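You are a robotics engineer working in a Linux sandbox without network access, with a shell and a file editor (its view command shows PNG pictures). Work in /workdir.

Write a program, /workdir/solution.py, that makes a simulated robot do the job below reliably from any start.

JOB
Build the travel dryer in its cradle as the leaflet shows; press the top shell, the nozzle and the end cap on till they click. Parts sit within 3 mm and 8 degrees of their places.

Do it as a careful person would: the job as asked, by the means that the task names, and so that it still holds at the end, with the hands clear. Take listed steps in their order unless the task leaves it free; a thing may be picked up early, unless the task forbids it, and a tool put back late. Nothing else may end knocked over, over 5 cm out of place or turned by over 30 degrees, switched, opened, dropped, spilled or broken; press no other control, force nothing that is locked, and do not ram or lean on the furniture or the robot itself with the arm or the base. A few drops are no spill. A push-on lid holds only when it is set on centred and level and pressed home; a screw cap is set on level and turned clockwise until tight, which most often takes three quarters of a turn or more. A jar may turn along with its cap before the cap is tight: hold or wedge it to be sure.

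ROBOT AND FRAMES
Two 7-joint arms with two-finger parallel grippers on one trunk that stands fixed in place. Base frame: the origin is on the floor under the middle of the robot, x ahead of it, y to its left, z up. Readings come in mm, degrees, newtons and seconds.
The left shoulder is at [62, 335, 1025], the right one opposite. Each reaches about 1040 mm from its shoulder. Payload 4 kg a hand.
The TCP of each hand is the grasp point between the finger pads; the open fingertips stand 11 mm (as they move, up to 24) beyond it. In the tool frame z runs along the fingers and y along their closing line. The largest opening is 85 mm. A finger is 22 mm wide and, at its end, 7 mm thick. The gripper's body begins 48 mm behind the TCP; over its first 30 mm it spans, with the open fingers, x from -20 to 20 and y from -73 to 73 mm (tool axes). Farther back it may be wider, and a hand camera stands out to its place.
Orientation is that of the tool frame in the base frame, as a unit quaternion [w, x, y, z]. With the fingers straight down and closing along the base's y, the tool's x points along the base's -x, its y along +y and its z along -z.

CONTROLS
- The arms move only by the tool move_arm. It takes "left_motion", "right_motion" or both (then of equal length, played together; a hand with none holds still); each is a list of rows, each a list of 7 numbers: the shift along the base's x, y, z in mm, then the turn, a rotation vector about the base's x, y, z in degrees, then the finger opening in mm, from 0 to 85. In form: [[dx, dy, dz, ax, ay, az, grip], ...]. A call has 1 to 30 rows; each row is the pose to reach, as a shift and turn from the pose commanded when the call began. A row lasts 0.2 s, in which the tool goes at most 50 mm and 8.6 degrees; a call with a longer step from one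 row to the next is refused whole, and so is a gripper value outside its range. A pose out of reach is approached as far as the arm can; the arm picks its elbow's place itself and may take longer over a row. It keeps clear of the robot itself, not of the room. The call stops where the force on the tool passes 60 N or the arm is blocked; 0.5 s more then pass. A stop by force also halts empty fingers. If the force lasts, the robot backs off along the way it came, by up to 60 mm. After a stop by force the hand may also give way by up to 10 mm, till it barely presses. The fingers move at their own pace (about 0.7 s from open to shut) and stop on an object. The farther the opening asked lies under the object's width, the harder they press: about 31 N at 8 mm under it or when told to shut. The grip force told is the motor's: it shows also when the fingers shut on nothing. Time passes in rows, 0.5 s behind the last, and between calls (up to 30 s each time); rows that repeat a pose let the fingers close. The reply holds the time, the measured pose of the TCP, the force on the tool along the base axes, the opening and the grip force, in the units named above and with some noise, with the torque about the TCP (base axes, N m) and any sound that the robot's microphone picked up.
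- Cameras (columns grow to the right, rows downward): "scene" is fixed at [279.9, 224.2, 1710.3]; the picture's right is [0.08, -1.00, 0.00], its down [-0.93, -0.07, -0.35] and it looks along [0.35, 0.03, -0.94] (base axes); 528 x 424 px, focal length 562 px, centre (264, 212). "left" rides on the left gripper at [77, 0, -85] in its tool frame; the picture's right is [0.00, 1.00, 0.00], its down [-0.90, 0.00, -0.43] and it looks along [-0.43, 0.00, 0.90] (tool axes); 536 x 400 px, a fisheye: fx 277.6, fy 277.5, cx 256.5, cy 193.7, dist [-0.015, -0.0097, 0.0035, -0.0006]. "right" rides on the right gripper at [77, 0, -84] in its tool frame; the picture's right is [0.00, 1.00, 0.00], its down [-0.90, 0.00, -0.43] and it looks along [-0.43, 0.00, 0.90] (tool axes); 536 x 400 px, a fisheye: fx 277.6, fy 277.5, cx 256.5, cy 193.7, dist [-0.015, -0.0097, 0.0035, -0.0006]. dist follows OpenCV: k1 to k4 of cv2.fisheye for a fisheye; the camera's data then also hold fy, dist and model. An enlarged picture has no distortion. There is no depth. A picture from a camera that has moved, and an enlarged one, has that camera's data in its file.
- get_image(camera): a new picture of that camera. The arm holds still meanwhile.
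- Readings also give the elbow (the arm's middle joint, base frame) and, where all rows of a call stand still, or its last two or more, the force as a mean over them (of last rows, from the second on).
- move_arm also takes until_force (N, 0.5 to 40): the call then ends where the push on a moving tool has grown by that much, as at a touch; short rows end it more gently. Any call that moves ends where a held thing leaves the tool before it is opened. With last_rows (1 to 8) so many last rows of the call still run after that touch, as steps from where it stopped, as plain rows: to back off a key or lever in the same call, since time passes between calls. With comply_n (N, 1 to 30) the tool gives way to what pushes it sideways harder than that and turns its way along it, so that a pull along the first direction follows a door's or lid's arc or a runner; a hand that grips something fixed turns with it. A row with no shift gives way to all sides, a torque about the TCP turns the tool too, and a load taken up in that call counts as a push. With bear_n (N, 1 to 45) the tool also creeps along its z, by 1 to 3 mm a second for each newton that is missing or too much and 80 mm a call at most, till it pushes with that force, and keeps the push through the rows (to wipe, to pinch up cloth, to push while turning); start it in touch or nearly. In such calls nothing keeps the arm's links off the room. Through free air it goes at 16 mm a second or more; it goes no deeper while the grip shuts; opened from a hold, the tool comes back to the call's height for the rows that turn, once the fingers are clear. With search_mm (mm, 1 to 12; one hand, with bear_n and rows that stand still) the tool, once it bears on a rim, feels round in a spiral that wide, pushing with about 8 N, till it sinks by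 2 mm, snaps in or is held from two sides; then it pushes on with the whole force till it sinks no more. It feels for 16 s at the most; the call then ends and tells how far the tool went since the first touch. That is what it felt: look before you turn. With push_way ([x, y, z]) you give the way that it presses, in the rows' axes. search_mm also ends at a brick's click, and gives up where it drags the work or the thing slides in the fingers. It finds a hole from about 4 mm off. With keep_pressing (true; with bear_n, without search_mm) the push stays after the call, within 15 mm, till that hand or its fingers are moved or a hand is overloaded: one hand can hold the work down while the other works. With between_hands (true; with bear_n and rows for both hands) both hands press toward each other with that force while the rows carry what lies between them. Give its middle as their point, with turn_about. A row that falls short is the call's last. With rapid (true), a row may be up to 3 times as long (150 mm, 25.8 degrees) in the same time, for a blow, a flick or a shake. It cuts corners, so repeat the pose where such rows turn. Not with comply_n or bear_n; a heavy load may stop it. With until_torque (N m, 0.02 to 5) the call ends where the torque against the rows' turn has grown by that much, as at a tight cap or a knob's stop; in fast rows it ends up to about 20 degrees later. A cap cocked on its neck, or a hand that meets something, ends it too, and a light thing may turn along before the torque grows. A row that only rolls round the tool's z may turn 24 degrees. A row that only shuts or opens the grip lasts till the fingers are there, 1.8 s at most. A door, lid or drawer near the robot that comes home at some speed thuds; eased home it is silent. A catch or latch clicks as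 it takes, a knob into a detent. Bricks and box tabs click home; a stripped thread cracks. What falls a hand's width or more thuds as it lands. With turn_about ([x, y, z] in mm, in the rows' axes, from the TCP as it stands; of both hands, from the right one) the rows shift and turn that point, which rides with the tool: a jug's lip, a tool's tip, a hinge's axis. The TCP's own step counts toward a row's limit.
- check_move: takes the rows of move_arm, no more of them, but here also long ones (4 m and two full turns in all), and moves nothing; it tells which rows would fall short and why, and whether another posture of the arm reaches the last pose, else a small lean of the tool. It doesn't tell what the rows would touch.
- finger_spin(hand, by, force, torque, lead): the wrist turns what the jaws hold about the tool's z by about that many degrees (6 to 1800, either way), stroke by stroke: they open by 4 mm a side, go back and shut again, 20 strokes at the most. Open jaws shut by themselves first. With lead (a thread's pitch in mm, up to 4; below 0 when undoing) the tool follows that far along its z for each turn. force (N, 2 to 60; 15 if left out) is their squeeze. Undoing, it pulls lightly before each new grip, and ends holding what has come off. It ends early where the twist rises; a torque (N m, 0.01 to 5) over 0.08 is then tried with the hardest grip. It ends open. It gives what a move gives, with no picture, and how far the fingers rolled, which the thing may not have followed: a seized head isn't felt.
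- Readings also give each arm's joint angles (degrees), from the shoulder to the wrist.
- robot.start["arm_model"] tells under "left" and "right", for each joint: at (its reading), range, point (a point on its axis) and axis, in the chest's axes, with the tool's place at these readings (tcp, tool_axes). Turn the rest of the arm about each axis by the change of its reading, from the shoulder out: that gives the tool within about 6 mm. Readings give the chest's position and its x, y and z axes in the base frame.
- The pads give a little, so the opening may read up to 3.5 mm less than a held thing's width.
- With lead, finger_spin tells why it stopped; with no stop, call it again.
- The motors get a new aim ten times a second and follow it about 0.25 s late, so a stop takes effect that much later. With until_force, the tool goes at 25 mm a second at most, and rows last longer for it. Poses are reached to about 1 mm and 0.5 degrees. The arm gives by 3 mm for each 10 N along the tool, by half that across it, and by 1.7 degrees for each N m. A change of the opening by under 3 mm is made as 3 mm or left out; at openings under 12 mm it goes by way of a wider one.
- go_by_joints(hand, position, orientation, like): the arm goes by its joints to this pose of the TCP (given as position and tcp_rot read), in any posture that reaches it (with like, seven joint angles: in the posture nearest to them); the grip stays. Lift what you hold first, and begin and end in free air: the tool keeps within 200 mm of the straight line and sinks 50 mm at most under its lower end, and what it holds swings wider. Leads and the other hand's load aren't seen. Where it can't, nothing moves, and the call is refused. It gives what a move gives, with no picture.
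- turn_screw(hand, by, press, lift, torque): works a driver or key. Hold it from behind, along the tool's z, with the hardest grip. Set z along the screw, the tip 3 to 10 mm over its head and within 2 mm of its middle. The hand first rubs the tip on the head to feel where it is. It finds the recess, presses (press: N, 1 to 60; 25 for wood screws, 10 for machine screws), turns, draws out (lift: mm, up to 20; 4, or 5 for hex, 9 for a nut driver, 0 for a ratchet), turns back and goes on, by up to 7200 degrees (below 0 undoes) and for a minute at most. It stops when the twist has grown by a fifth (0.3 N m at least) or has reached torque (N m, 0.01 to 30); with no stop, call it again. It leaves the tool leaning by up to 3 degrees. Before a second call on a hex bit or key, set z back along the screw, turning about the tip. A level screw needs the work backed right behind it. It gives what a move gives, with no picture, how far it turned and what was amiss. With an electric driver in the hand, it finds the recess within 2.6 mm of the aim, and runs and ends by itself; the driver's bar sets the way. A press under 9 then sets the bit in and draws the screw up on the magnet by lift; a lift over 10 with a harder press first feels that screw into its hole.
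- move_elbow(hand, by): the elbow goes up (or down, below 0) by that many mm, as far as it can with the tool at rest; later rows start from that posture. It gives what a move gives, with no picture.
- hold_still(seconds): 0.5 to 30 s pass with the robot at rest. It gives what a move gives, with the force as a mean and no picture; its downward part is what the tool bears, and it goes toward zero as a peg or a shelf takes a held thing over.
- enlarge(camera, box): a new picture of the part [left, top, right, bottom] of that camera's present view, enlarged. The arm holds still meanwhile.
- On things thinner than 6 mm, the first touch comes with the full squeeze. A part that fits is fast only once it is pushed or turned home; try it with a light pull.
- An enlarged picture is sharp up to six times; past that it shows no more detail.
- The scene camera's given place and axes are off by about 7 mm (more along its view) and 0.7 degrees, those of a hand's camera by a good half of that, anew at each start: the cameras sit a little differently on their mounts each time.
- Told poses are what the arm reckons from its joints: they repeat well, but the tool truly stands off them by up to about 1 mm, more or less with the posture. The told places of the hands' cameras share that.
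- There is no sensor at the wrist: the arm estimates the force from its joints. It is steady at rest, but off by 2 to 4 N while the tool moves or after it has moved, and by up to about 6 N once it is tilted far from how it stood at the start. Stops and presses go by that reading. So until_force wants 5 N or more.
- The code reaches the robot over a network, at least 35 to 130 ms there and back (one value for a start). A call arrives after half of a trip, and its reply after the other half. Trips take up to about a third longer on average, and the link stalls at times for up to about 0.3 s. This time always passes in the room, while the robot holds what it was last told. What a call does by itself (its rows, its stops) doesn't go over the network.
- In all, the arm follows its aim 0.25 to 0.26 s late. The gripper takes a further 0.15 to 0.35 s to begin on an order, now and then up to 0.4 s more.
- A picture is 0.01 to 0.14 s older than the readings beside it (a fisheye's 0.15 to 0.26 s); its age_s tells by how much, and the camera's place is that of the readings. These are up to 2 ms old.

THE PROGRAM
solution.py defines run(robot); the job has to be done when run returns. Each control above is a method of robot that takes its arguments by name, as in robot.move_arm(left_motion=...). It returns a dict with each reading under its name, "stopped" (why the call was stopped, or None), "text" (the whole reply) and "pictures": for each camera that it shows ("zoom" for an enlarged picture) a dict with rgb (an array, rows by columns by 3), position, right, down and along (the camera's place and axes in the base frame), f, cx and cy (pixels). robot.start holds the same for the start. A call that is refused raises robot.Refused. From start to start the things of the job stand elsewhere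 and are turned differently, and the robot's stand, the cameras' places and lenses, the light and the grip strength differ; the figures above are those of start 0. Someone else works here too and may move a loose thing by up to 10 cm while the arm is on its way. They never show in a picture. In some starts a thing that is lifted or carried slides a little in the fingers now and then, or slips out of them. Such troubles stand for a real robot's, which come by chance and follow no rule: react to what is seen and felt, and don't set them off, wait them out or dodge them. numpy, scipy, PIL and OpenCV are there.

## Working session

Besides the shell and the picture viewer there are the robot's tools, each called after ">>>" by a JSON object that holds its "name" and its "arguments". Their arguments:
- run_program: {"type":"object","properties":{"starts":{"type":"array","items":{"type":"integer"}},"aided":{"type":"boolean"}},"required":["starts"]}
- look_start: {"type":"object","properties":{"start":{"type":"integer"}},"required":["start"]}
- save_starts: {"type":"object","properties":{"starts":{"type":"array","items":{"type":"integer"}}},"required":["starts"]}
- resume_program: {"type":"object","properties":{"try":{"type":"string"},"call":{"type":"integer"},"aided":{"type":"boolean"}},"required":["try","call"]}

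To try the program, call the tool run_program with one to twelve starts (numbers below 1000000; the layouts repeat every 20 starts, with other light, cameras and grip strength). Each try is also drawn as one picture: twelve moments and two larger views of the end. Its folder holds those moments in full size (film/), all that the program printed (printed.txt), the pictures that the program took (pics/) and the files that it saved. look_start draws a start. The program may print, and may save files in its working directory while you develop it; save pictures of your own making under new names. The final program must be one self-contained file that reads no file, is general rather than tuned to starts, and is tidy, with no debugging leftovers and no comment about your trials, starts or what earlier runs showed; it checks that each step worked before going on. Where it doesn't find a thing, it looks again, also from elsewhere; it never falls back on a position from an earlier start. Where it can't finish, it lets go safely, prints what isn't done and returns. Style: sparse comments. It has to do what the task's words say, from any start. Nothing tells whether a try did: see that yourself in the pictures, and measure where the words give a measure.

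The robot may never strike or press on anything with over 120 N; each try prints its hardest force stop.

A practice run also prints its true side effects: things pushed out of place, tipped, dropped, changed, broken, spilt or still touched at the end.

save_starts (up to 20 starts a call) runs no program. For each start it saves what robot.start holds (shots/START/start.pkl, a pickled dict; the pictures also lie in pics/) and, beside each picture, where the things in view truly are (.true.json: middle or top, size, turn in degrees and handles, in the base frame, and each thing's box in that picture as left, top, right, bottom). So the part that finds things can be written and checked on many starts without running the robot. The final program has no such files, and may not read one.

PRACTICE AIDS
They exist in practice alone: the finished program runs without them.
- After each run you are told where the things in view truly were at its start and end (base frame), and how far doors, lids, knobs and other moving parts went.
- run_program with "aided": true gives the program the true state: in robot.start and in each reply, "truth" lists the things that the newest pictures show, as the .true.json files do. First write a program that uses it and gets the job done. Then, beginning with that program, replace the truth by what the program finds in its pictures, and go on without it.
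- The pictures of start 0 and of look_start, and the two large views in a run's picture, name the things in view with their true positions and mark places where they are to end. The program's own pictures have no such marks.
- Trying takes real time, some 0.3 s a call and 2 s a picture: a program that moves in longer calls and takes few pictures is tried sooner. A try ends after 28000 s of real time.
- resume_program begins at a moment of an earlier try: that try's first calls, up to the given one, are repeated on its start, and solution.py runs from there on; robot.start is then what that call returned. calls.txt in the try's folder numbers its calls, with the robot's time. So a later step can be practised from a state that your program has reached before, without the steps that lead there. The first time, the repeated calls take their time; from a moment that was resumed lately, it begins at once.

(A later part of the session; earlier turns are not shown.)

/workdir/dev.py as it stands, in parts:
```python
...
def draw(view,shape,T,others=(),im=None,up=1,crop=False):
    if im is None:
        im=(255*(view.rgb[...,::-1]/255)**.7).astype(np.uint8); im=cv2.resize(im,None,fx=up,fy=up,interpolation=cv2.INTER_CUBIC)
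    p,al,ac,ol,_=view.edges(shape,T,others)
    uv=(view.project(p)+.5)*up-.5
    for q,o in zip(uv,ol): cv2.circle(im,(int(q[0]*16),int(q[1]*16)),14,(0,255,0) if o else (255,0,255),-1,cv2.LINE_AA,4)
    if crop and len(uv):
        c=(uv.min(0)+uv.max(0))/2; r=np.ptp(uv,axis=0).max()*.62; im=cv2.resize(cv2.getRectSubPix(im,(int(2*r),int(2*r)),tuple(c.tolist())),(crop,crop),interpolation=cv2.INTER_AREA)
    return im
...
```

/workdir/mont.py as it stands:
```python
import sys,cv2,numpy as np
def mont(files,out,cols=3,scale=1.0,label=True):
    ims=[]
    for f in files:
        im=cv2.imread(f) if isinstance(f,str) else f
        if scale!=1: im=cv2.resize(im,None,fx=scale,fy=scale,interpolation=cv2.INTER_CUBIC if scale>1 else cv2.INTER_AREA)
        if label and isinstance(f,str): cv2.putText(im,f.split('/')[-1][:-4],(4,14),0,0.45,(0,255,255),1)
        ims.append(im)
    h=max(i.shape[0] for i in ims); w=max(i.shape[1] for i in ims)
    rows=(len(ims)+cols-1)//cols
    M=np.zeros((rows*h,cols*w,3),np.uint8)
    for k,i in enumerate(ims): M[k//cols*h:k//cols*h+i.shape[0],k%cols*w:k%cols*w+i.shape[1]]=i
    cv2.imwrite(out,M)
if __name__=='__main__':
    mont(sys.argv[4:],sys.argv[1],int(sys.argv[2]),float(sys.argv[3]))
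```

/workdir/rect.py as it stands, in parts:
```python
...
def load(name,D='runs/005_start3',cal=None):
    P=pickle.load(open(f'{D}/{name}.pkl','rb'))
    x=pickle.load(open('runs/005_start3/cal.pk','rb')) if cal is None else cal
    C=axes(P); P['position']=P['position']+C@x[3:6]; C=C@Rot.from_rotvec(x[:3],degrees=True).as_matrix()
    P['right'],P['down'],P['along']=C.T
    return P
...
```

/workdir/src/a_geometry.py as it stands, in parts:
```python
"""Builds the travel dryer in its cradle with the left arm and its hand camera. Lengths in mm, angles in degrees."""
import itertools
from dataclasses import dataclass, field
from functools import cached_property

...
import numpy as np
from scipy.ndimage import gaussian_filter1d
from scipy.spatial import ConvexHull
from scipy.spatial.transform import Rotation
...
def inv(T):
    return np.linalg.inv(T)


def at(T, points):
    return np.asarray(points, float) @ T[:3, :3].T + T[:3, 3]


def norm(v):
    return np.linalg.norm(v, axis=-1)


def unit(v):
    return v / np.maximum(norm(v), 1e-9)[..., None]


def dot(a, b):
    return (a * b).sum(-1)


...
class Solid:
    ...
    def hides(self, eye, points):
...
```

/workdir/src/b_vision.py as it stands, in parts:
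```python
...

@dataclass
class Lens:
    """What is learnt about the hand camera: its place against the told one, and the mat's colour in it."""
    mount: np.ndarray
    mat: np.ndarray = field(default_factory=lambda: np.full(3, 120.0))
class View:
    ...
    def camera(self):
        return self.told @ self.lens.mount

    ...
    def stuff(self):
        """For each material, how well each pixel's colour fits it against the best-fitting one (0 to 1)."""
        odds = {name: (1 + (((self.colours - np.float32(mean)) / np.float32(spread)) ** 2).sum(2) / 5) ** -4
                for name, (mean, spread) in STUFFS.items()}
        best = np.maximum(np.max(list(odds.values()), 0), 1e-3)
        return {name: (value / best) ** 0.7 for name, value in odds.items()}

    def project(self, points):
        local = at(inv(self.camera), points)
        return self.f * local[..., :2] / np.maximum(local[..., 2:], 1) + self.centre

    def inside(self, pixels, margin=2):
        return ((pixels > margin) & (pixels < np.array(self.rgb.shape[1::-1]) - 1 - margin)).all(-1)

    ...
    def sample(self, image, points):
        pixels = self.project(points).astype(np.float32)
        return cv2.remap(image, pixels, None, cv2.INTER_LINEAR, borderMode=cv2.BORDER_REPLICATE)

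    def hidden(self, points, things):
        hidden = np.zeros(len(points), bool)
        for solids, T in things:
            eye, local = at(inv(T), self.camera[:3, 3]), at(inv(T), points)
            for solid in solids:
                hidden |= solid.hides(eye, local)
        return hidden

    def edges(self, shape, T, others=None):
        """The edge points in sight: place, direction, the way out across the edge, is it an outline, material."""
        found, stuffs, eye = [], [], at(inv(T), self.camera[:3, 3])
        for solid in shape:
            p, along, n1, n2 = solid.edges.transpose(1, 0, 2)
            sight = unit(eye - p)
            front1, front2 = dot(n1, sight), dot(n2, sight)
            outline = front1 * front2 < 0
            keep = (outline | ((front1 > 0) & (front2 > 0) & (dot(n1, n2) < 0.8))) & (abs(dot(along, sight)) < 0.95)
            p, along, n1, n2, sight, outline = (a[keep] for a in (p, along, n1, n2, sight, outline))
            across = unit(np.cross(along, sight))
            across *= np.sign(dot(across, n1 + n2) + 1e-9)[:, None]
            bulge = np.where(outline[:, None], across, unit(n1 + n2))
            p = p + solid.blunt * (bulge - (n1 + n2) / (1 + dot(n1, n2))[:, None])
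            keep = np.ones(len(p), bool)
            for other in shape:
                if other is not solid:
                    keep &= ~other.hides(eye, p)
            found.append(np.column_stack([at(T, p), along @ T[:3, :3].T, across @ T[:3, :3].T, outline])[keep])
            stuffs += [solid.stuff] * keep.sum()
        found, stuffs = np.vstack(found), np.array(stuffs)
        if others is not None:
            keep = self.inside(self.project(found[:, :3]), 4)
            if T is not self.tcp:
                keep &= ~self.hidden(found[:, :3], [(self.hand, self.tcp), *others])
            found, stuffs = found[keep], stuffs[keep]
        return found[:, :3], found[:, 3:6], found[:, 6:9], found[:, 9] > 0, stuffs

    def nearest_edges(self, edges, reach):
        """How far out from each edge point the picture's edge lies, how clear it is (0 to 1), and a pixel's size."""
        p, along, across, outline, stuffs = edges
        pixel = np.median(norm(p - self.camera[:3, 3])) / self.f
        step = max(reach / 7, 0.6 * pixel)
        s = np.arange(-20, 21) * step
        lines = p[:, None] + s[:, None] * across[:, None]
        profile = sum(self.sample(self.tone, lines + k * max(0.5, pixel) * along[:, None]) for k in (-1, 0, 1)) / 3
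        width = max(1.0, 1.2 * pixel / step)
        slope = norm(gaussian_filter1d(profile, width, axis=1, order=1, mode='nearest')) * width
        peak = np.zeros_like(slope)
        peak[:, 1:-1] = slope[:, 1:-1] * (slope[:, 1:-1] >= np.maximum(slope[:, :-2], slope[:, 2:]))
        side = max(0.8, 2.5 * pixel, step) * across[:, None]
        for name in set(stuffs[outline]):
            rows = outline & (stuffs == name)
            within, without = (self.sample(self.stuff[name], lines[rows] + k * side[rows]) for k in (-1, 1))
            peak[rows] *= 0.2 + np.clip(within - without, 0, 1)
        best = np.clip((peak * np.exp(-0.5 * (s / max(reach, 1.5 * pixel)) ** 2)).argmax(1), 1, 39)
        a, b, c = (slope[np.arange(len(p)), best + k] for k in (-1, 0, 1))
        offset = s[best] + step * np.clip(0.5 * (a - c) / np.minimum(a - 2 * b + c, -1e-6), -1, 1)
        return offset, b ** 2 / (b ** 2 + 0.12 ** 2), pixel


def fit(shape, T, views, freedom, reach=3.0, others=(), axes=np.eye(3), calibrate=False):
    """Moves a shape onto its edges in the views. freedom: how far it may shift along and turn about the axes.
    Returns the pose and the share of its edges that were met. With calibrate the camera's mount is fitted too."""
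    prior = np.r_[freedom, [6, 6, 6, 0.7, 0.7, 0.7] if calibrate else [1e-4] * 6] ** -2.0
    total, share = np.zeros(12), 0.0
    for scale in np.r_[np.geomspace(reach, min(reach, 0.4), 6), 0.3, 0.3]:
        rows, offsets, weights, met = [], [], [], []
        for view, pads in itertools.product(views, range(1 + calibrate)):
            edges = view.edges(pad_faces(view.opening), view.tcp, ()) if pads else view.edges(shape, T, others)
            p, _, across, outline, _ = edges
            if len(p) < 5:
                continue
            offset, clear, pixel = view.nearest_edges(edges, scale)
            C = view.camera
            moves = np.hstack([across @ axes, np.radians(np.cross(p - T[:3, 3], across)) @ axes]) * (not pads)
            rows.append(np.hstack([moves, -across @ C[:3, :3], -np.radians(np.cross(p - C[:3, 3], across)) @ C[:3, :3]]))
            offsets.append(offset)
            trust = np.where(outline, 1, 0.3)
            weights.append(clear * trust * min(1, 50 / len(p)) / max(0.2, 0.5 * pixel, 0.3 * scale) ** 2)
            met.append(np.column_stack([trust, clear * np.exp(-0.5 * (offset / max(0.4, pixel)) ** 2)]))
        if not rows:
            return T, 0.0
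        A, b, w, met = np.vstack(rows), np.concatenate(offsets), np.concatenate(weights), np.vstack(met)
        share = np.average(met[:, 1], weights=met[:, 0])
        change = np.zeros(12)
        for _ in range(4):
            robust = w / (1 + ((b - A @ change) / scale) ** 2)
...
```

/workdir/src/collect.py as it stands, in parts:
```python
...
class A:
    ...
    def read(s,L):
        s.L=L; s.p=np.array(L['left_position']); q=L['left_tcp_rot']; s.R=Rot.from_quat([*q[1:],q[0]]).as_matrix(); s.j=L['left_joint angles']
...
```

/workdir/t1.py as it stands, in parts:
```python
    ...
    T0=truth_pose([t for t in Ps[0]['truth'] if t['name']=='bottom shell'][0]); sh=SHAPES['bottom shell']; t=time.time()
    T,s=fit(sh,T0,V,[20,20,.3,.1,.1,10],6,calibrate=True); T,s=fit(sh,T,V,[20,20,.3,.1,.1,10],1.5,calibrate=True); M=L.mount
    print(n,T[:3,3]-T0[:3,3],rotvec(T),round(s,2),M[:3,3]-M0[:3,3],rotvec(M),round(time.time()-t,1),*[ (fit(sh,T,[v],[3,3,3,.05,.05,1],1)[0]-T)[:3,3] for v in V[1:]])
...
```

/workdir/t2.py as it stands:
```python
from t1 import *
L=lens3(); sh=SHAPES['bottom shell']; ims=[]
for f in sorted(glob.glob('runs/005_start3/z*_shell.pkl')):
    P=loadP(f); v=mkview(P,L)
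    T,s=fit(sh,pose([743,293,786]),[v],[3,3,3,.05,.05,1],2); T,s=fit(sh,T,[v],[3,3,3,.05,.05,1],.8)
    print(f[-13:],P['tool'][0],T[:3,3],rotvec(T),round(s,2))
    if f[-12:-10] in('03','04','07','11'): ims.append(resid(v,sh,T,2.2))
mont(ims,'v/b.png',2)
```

View /workdir/v/b.png

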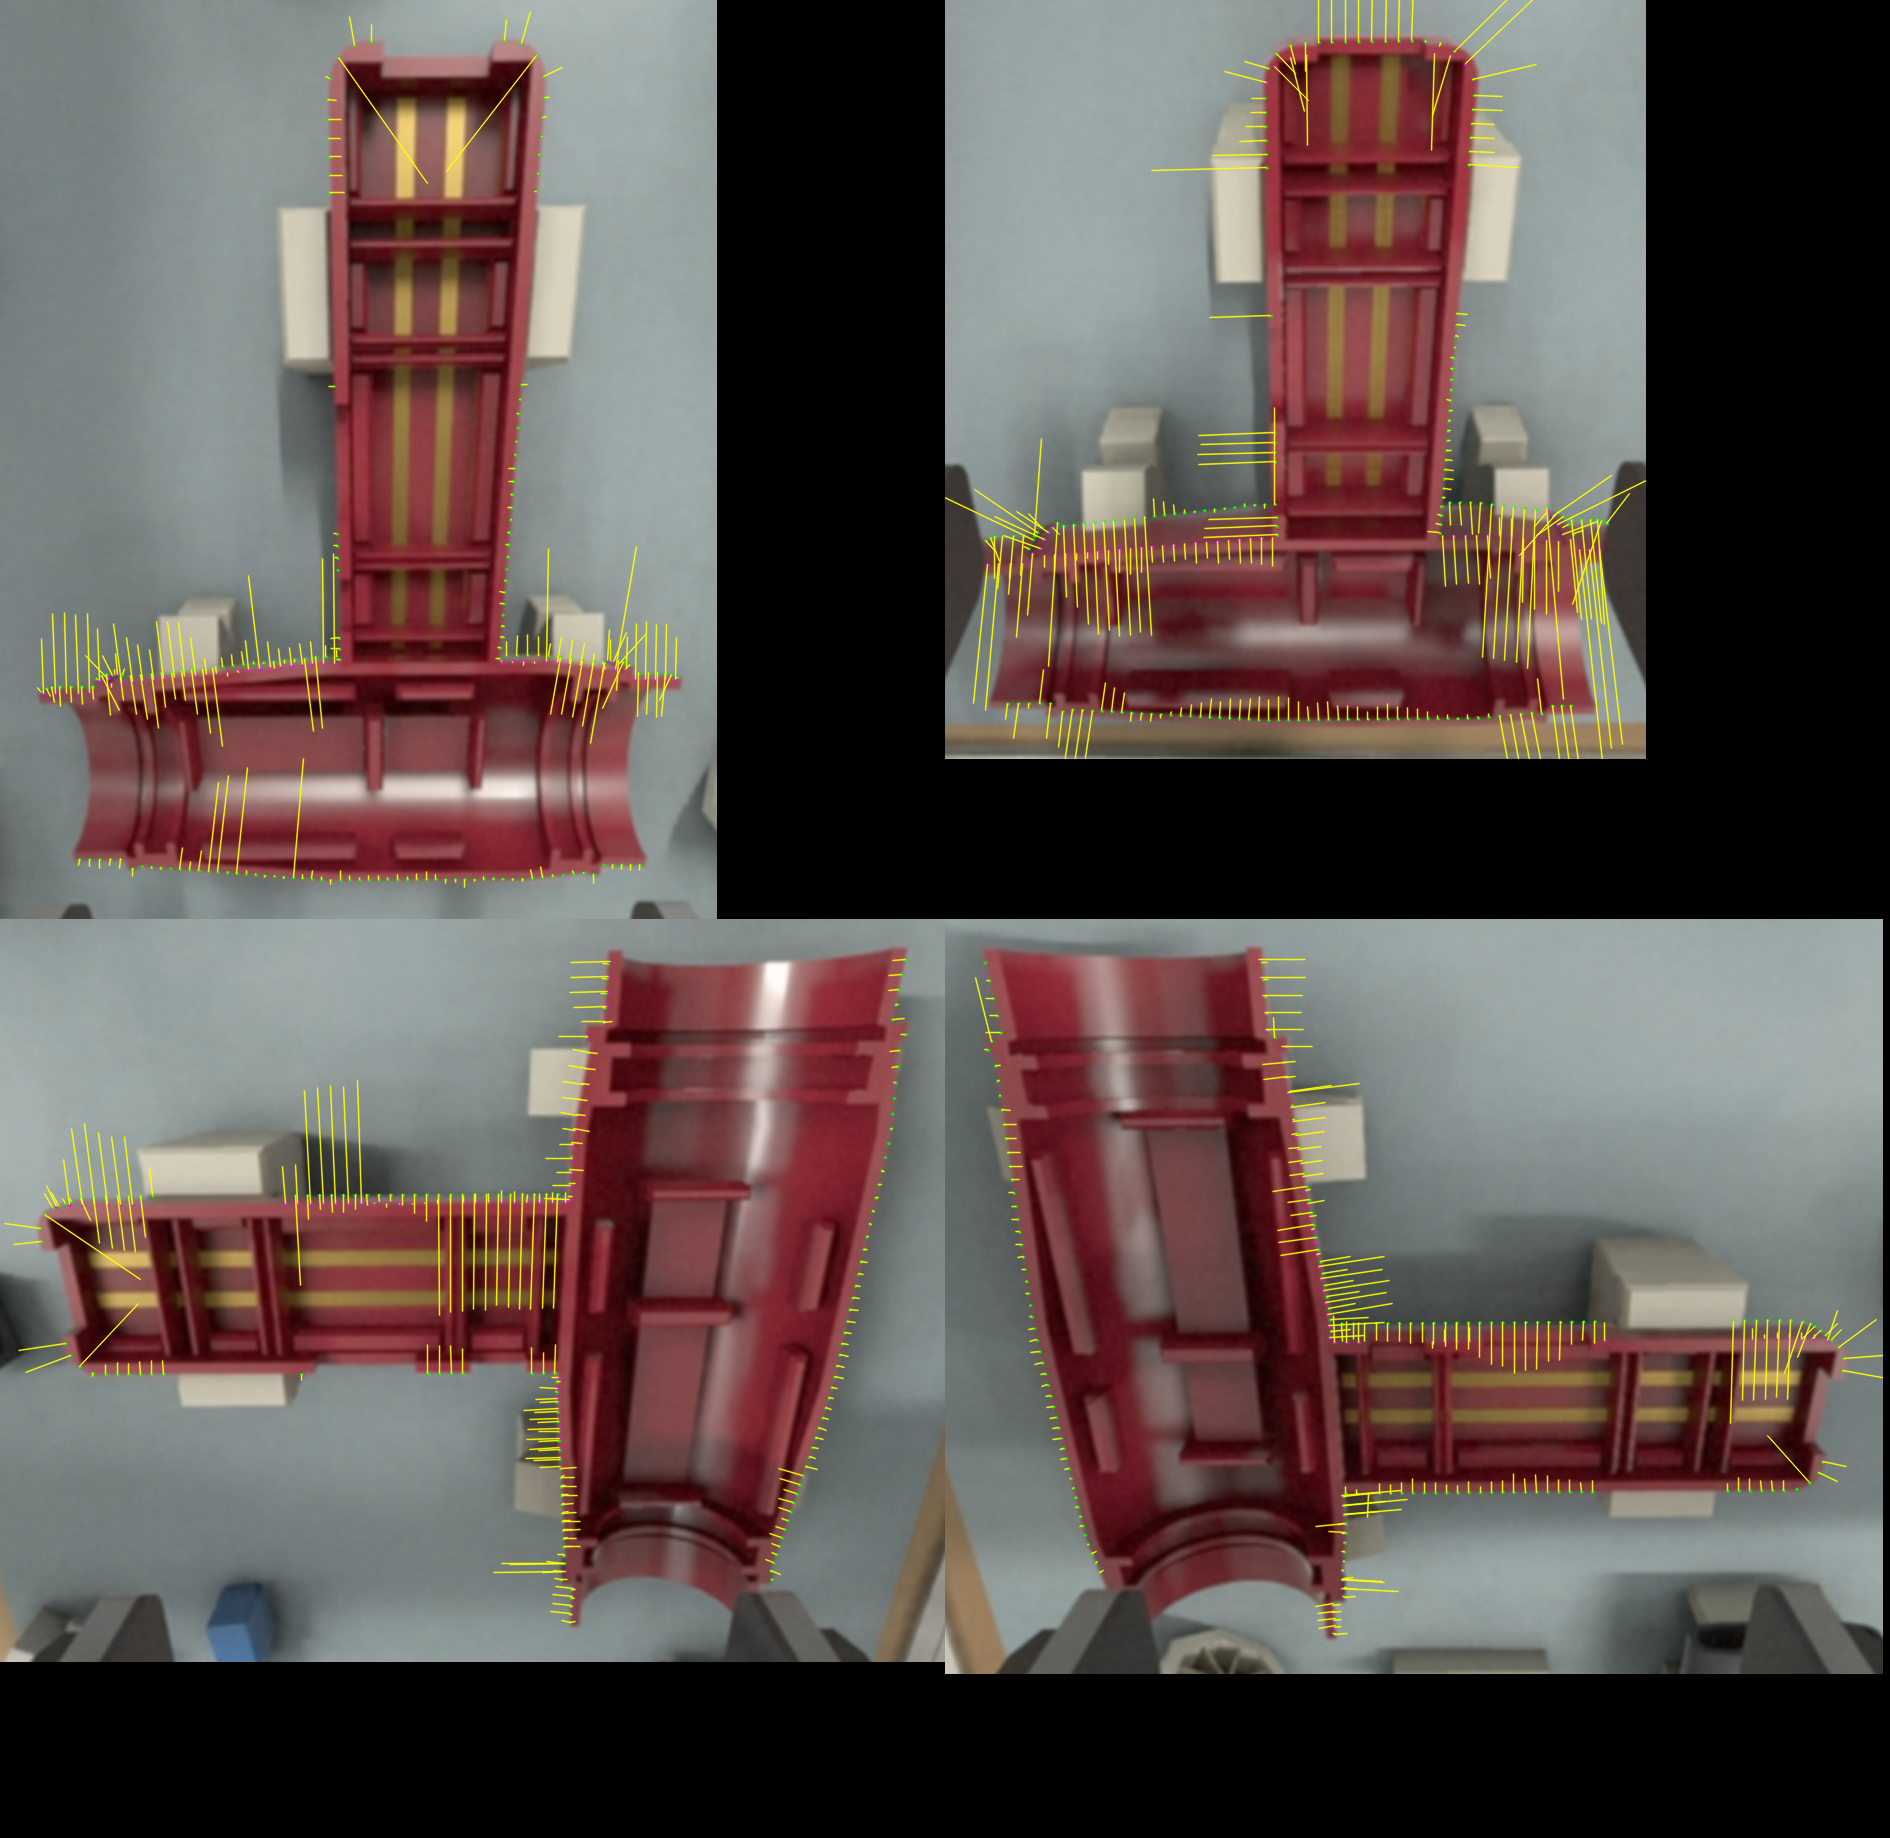

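```bash
cd /workdir && python - <<'E'
s=open('src/b_vision.py').read()
old=s[s.index("        slope = norm(gaussian"):s.index("        best = np.clip")]
new='''        fall = -gaussian_filter1d(profile, width, axis=1, order=1, mode='nearest') * width
        slope, gate = norm(fall), np.ones(fall.shape[:2])
        side = max(0.8, 2.5 * pixel, step) * across[:, None]
        for name in set(stuffs[outline]):
            rows = outline & (stuffs == name)
            within, without = (self.sample(self.stuff[name], lines[rows] + k * side[rows]) for k in (-1, 1))
            gate[rows] = 0.2 + np.clip(within - without, 0, 1)
            if name in TINTS:
                slope[rows] = np.maximum(fall[rows] @ TINTS[name], 0)
        peak = slope * gate * (slope == maximum_filter1d(slope, 3, axis=1))
'''
s=s.replace(old,new)
s=s.replace('''

@dataclass
class Lens''','''TINTS = {'red': (1.0, -0.7, -0.3), 'blue': (-0.9, -0.1, 1.0), 'yellow': (0.4, 0.6, -1.0)}


@dataclass
class Lens''')
s=s.replace('''        found, stuffs = np.vstack(found), np.array(stuffs)
        if others is not None:
            keep = self.inside(self.project(found[:, :3]), 4)
''','''        found, stuffs = np.vstack(found), np.array(stuffs)
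        if others is not None:
            pixels, outline = self.project(found[:, :3]), found[:, 9] > 0
            apart = cKDTree(pixels[outline]).query(pixels)[0] * norm(found[:, :3] - self.camera[:3, 3]) / self.f
            keep = self.inside(pixels, 4) & (outline | (apart > 2.5))
''')
open('src/b_vision.py','w').write(s)
s=open('src/a_geometry.py').read()
s=s.replace("import gaussian_filter1d","import gaussian_filter1d, maximum_filter1d").replace("import ConvexHull","import ConvexHull, cKDTree")
open('src/a_geometry.py','w').write(s)
E
python t2.py; python t1.py
```

```text
z00_shell.pkl [ 689.7  293.9 1001. ] [745.5  292.71 783.1 ] [ 0.02  0.03 -0.06] 0.82
z01_shell.pkl [620.4 200.7 949.9] [745.06 292.36 784.55] [-0.01  0.01 -0.14] 0.65
z02_shell.pkl [620.6 380.6 950.2] [744.84 292.76 784.65] [0.02 0.01 0.07] 0.65
z03_shell.pkl [739.9 293.4 860.5] [745.17 292.56 784.06] [-0.    0.03 -0.1 ] 0.86
z04_shell.pkl [660.  293.5 850.2] [744.92 293.03 784.75] [0.01 0.01 0.11] 0.63
z05_shell.pkl [780.1 292.3 860.1] [744.86 292.48 784.84] [-0.    0.01 -0.06] 0.97
z06_shell.pkl [690.3 293.  900.4] [746.34 290.44 782.06] [-0.01 -0.01 -0.27] 0.75
z07_shell.pkl [690.3 269.9 859.8] [744.02 290.6  785.25] [ 0.01  0.   -0.13] 0.8
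z08_shell.pkl [690.7 292.6 900.2] [743.84 291.95 785.57] [ 0.02  0.01 -0.1 ] 0.81
z09_shell.pkl [659.8 292.6 860. ] [743.66 292.8  785.78] [ 0.01  0.03 -0.04] 0.93
z10_shell.pkl [690.  292.8 900.4] [744.   292.92 785.65] [-0.   -0.01 -0.04] 0.8
z11_shell.pkl [689.9 310.  860.6] [744.42 293.41 785.1 ] [-0.01 -0.    0.06] 0.78
0 [ 0.59  0.69 -0.11] [ 0.1   0.07 -0.01] 0.87 [ 0.18  4.14 -3.94] [-0.16 -0.27  0.37] 1.4 [ 0.13  0.41 -0.74] [0.07 0.09 0.42] [ 0.03 -0.37  0.01]
1 [ 0.24 -0.29 -0.62] [ 0.01  0.06 -0.1 ] 0.88 [-1.01  2.61 -0.87] [ 0.18  0.1  -0.06] 1.2 [ 0.24  0.75 -0.48] [-0.   -0.18 -0.02] [ 0.11 -0.23 -0.55]
5 [ 0.23 -0.13 -0.52] [ 0.01 -0.05 -0.05] 0.85 [ 1.07 -0.12 -1.19] [ 0.28 -0.32 -0.05] 1.1 [ 0.18  0.03 -0.57] [-0.02  0.04  0.28] [ 0.1  -0.08 -0.12]
8 [ 0.08 -0.35 -0.76] [ 0.04  0.13 -0.02] 0.88 [-1.08 -0.17 -3.15] [-0.1   0.3   0.05] 1.2 [ 0.09  0.6  -0.13] [ 0.05 -0.19 -0.01] [-0.14 -0.09  0.03]
11 [-0.37  1.09 -0.52] [-0.02  0.    0.09] 0.89 [3.16 4.29 1.39] [-0.02 -0.07  0.24] 1.2 [ 0.35  0.57 -1.  ] [0.   0.01 0.2 ] [ 0.11 -1.97 -0.27]
14 [ 0.43 -0.61 -0.92] [0.06 0.36 0.15] 0.84 [ -0.77   2.7  -10.53] [-0.04  0.24  0.02] 1.2 [-0.05  0.63 -0.08] [ 0.39 -0.44  1.05] [-0.14 -0.17 -0.06]
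18 [ 0.63  0.06 -0.49] [ 0.02 -0.03  0.01] 0.8 [-1.27  0.88 -3.9 ] [ 0.32  0.19 -0.08] 1.2 [ 0.21  0.53 -0.41] [ 0.11 -0.81  0.69] [-0.01  0.14 -0.33]
19 [-0.47 -0.07 -0.24] [-0.05  0.16 -0.17] 0.82 [ 2.21 -1.22  7.25] [ 0.57  0.09 -0.09] 1.2 [ 0.29  0.35 -1.12] [0.   0.17 0.31] [ 0.05 -0.18 -0.02]
```

View /workdir/v/b.png

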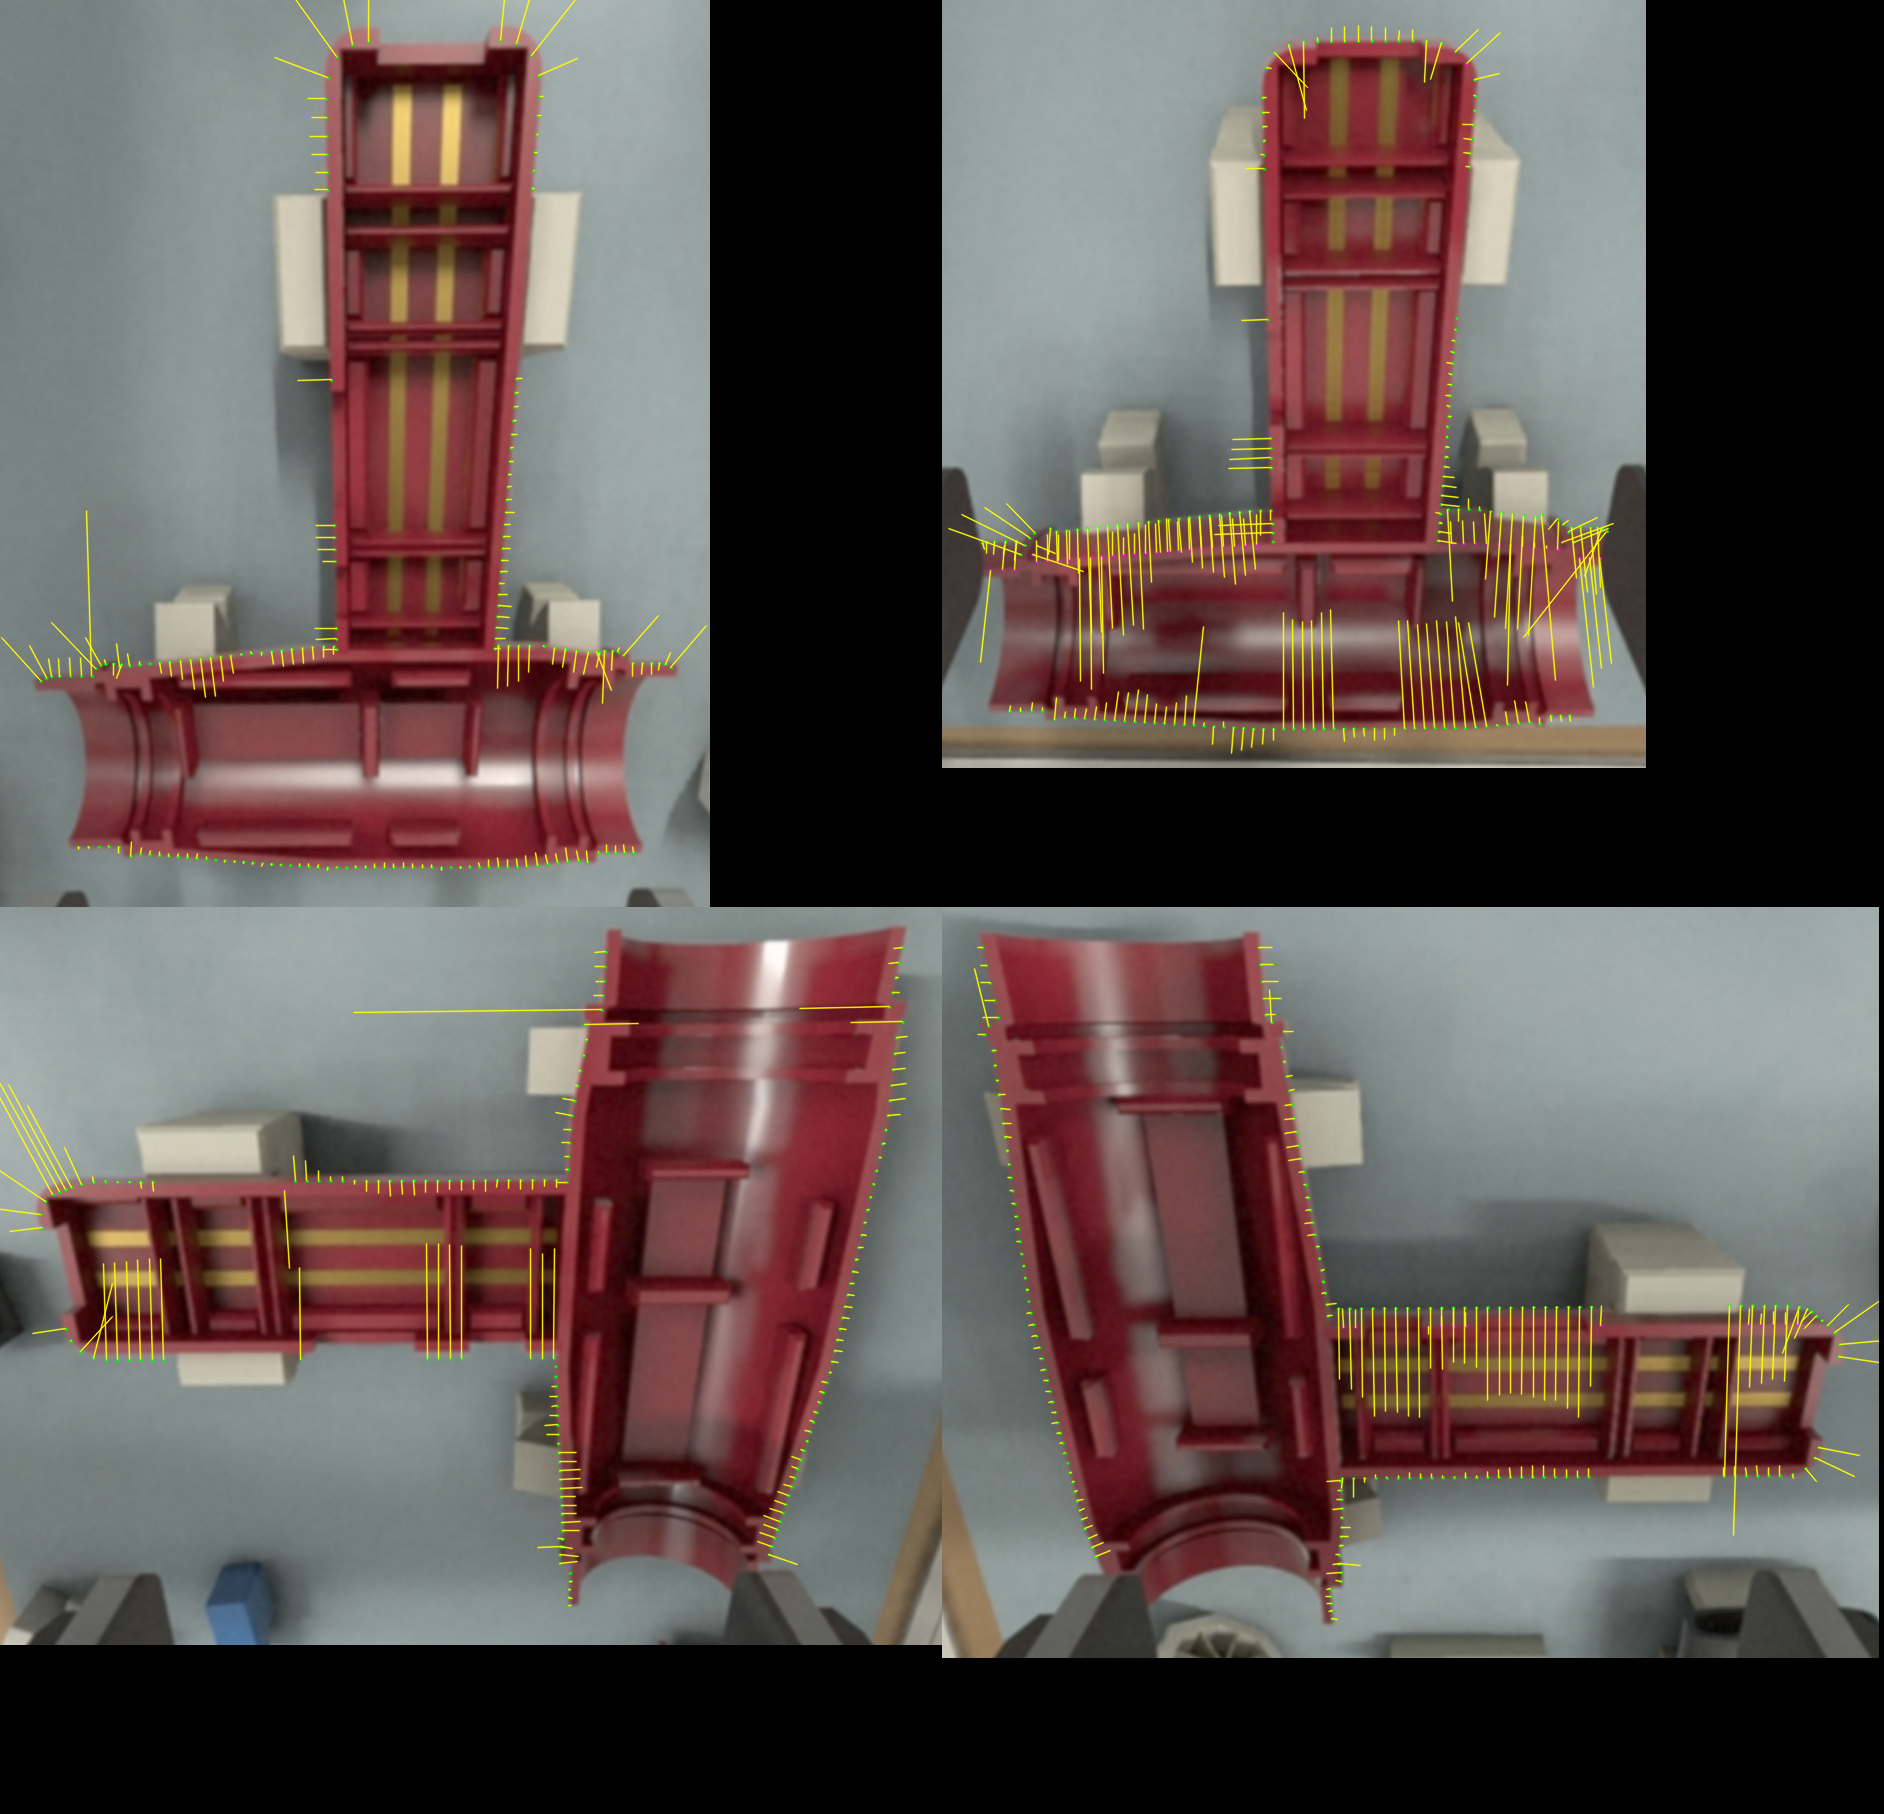

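```bash
cd /workdir && python - <<'E'
s=open('src/b_vision.py').read()
old=s[s.index("    def edges(self"):s.index("    def nearest_edges")]
new='''    def edges(self, shape, T, others=None):
        """The shape's edge points that face the camera; with others, only those that nothing hides."""
        found, eye = [], at(inv(T), self.camera[:3, 3])
        for solid in shape:
            p, along, n1, n2 = solid.edges.transpose(1, 0, 2)
            sight = unit(eye - p)
            front1, front2 = dot(n1, sight), dot(n2, sight)
            outline = front1 * front2 < 0
            keep = (outline | ((front1 > 0) & (front2 > 0) & (dot(n1, n2) < 0.8))) & (abs(dot(along, sight)) < 0.95)
            grazed = (np.maximum(front1, front2) < 0.35) & (solid.stuff == 'red')
            trust = np.where(outline & ~grazed, 1, 0.2)
            p, along, n1, n2, sight, outline, trust = (a[keep] for a in (p, along, n1, n2, sight, outline, trust))
            across = unit(np.cross(along, sight))
            across *= np.sign(dot(across, n1 + n2) + 1e-9)[:, None]
            bulge = np.where(outline[:, None], across, unit(n1 + n2))
            p = p + solid.blunt * (bulge - (n1 + n2) / (1 + dot(n1, n2))[:, None])
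            keep = np.ones(len(p), bool)
            for other in shape:
                if other is not solid:
                    keep &= ~other.hides(eye, p)
            found.append([a[keep] for a in (at(T, p), along @ T[:3, :3].T, across @ T[:3, :3].T, trust,
                                            np.where(outline, solid.stuff, ''))])
        found = Edges(*map(np.concatenate, zip(*found)))
        if others is None:
            return found
        pixels, outline = self.project(found.place), found.stuff != ''
        apart = cKDTree(pixels[outline]).query(pixels)[0] * norm(found.place - self.camera[:3, 3]) / self.f
        keep = self.inside(pixels, 4) & (outline | (apart > 2.5))
        if T is not self.tcp:
            keep &= ~self.hidden(found.place, [(self.hand, self.tcp), *others])
        return Edges(*(a[keep] for a in found))

'''
s=s.replace(old,new)
s=s.replace("p, along, across, outline, stuffs = edges","p, along, across, _, stuffs = edges")
s=s.replace('''        for name in set(stuffs[outline]):
            rows = outline & (stuffs == name)''','''        for name in set(stuffs) - {''}:
            rows = stuffs == name''')
s=s.replace("slope[rows] = np.maximum(fall[rows] @ TINTS[name], 0)","gate[rows] *= 0.15 + np.clip(2 * unit(fall[rows]) @ TINTS[name], 0, 1)")
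s=s.replace("p, _, across, outline, _ = edges","p, _, across, trust, _ = edges").replace("            trust = np.where(outline, 1, 0.3)\n","")
s=s.replace('''

@dataclass
class Lens''','''
# Points on edges: place, direction, the way out across the edge, how far to trust it, the material if it is an outline.
Edges = namedtuple('Edges', 'place along across trust stuff')


@dataclass
class Lens''')
open('src/b_vision.py','w').write(s)
s=open('src/a_geometry.py').read()
s=s.replace("import itertools\n","import itertools\nfrom collections import namedtuple\n")
open('src/a_geometry.py','w').write(s)
s=open('dev.py').read()
s=s.replace("p,al,ac,ol,_=view.edges(shape,T,others)","p,al,ac,tr,st=view.edges(shape,T,others); ol=tr>.5")
open('dev.py','w').write(s)
s=open('t1.py').read()
s=s.replace("[3,3,3,.05,.05,1]","[3,3,.01,.01,.01,1]").replace("[20,20,.3,.1,.1,10]","[20,20,.3,.02,.02,10]")
open('t1.py','w').write(s)
E
sed -i 's/\[3,3,3,.05,.05,1\]/[3,3,.01,.01,.01,1]/g; s/743,293,786/743,293,785.4/' t2.py; python t2.py; python t1.py
```

```text
z00_shell.pkl [ 689.7  293.9 1001. ] [744.13 292.53 785.4 ] [ 0.   -0.   -0.05] 0.93
z01_shell.pkl [620.4 200.7 949.9] [744.05 292.11 785.4 ] [ 0.   -0.    0.02] 0.85
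z02_shell.pkl [620.6 380.6 950.2] [743.89 292.76 785.4 ] [ 0.    0.   -0.11] 0.87
z03_shell.pkl [739.9 293.4 860.5] [743.92 292.39 785.4 ] [-0.    0.   -0.08] 0.88
z04_shell.pkl [660.  293.5 850.2] [741.67 292.94 785.4 ] [-0.    0.    0.18] 0.67
z05_shell.pkl [780.1 292.3 860.1] [744.25 292.35 785.4 ] [-0.    0.   -0.04] 0.68
z06_shell.pkl [690.3 293.  900.4] [743.91 292.4  785.4 ] [-0.   -0.   -0.08] 0.88
z07_shell.pkl [690.3 269.9 859.8] [743.95 292.32 785.4 ] [ 0.    0.   -0.12] 0.88
z08_shell.pkl [690.7 292.6 900.2] [743.84 292.63 785.4 ] [ 0.    0.   -0.07] 0.91
z09_shell.pkl [659.8 292.6 860. ] [743.66 292.84 785.4 ] [ 0.    0.   -0.03] 0.96
z10_shell.pkl [690.  292.8 900.4] [743.99 293.04 785.4 ] [ 0.    0.   -0.03] 0.92
z11_shell.pkl [689.9 310.  860.6] [744.22 293.18 785.4 ] [0.   0.   0.15] 0.91
0 [ 0.51  0.72 -0.08] [ 0.01  0.   -0.03] 0.88 [ 0.22  4.08 -3.93] [-0.2  -0.29  0.38] 1.2 [-0.1   0.03 -0.  ] [-0.   0.1  0. ] [ 0.07 -0.46 -0.  ]
1 [ 0.14 -0.4  -0.54] [ 0.   -0.   -0.13] 0.89 [-0.99  2.54 -0.84] [ 0.14  0.1  -0.05] 1.1 [ 0.12  0.62 -0.  ] [-0.01 -0.12 -0.  ] [-0.09  0.03 -0.  ]
5 [ 0.15 -0.16 -0.44] [-0.   -0.01 -0.1 ] 0.87 [ 1.11 -0.16 -1.18] [ 0.25 -0.33 -0.03] 1.1 [-0.01 -0.19 -0.  ] [-0.04  0.05  0.  ] [ 0.08 -0.13 -0.  ]
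8 [-0.02 -0.47 -0.6 ] [ 0.    0.   -0.09] 0.88 [-1.04 -0.25 -3.14] [-0.15  0.29  0.07] 1.1 [ 0.04  0.76 -0.  ] [ 0.02 -0.08 -0.  ] [-0.1  -0.19  0.  ]
11 [-0.46  1.05 -0.44] [-0.   -0.01  0.07] 0.9 [3.2  4.22 1.41] [-0.06 -0.08  0.24] 1.1 [ 0.02  0.09 -0.  ] [-0.03  0.01  0.  ] [ 0.05 -0.16 -0.  ]
14 [ 0.27 -0.93 -0.66] [0.   0.01 0.15] 0.84 [ -0.79   2.47 -10.48] [-0.17  0.25  0.02] 1.2 [-0.05  1.22 -0.  ] [ 0.12 -0.08  0.  ] [-0.08 -0.13 -0.  ]
18 [ 0.58 -0.39 -0.34] [ 0.    0.   -0.06] 0.82 [-1.26  0.82 -3.89] [ 0.29  0.18 -0.09] 1.2 [ 0.12  0.59 -0.  ] [ 0.01 -0.21  0.  ] [-0.16  0.61 -0.  ]
19 [-0.64 -0.07 -0.1 ] [-0.    0.   -0.18] 0.82 [ 2.19 -1.34  7.3 ] [ 0.5   0.1  -0.09] 1.1 [-0.12 -0.18 -0.  ] [-0.04  0.17  0.  ] [ 0.15 -0.38 -0.  ]
```

```bash
cd /workdir && ls shots/0 shots/0/pics && python - <<'E'
import json,glob
for n in range(20):
    T={}
    for f in glob.glob(f'shots/{n}/pics/*.true.json'):
        d=json.load(open(f)); d=d if isinstance(d,list) else d.get('things',d)
        for t in d: T[t['name']]=t
    key='middle' if 'middle' in T['bottom shell'] else 'centre'
    s=T['bottom shell'][key][1]-293
    print(n,'sh',T['bottom shell'][key][0],s,' '.join(f"{k.split()[0][:4]}({T[k][key][0]:.0f},{T[k][key][1]-s:.0f},{T[k].get('yaw',T[k].get('turn')):.0f})" for k in ('heater','fan motor','switch block','cold shot button','cord inlet','capacitor','top shell','blow-dryer body','new fan') if k in T))
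print(T['blow-dryer body'], list(T))
E
python -c "
from dev import *
mont([cv2.imread(f'shots/{n}/pics/000_scene.png')[60:310,40:] for n in range(20)],'v/a.png',4)"
```

```text
shots/0:
pics
start.pkl

shots/0/pics:
000_left.json
000_left.png
000_left.true.json
000_right.json
000_right.png
000_right.true.json
000_scene.json
000_scene.png
000_scene.true.jsonTraceback (most recent call last):
  File "<stdin>", line 7, in <module>
KeyError: 'bottom shell'
```

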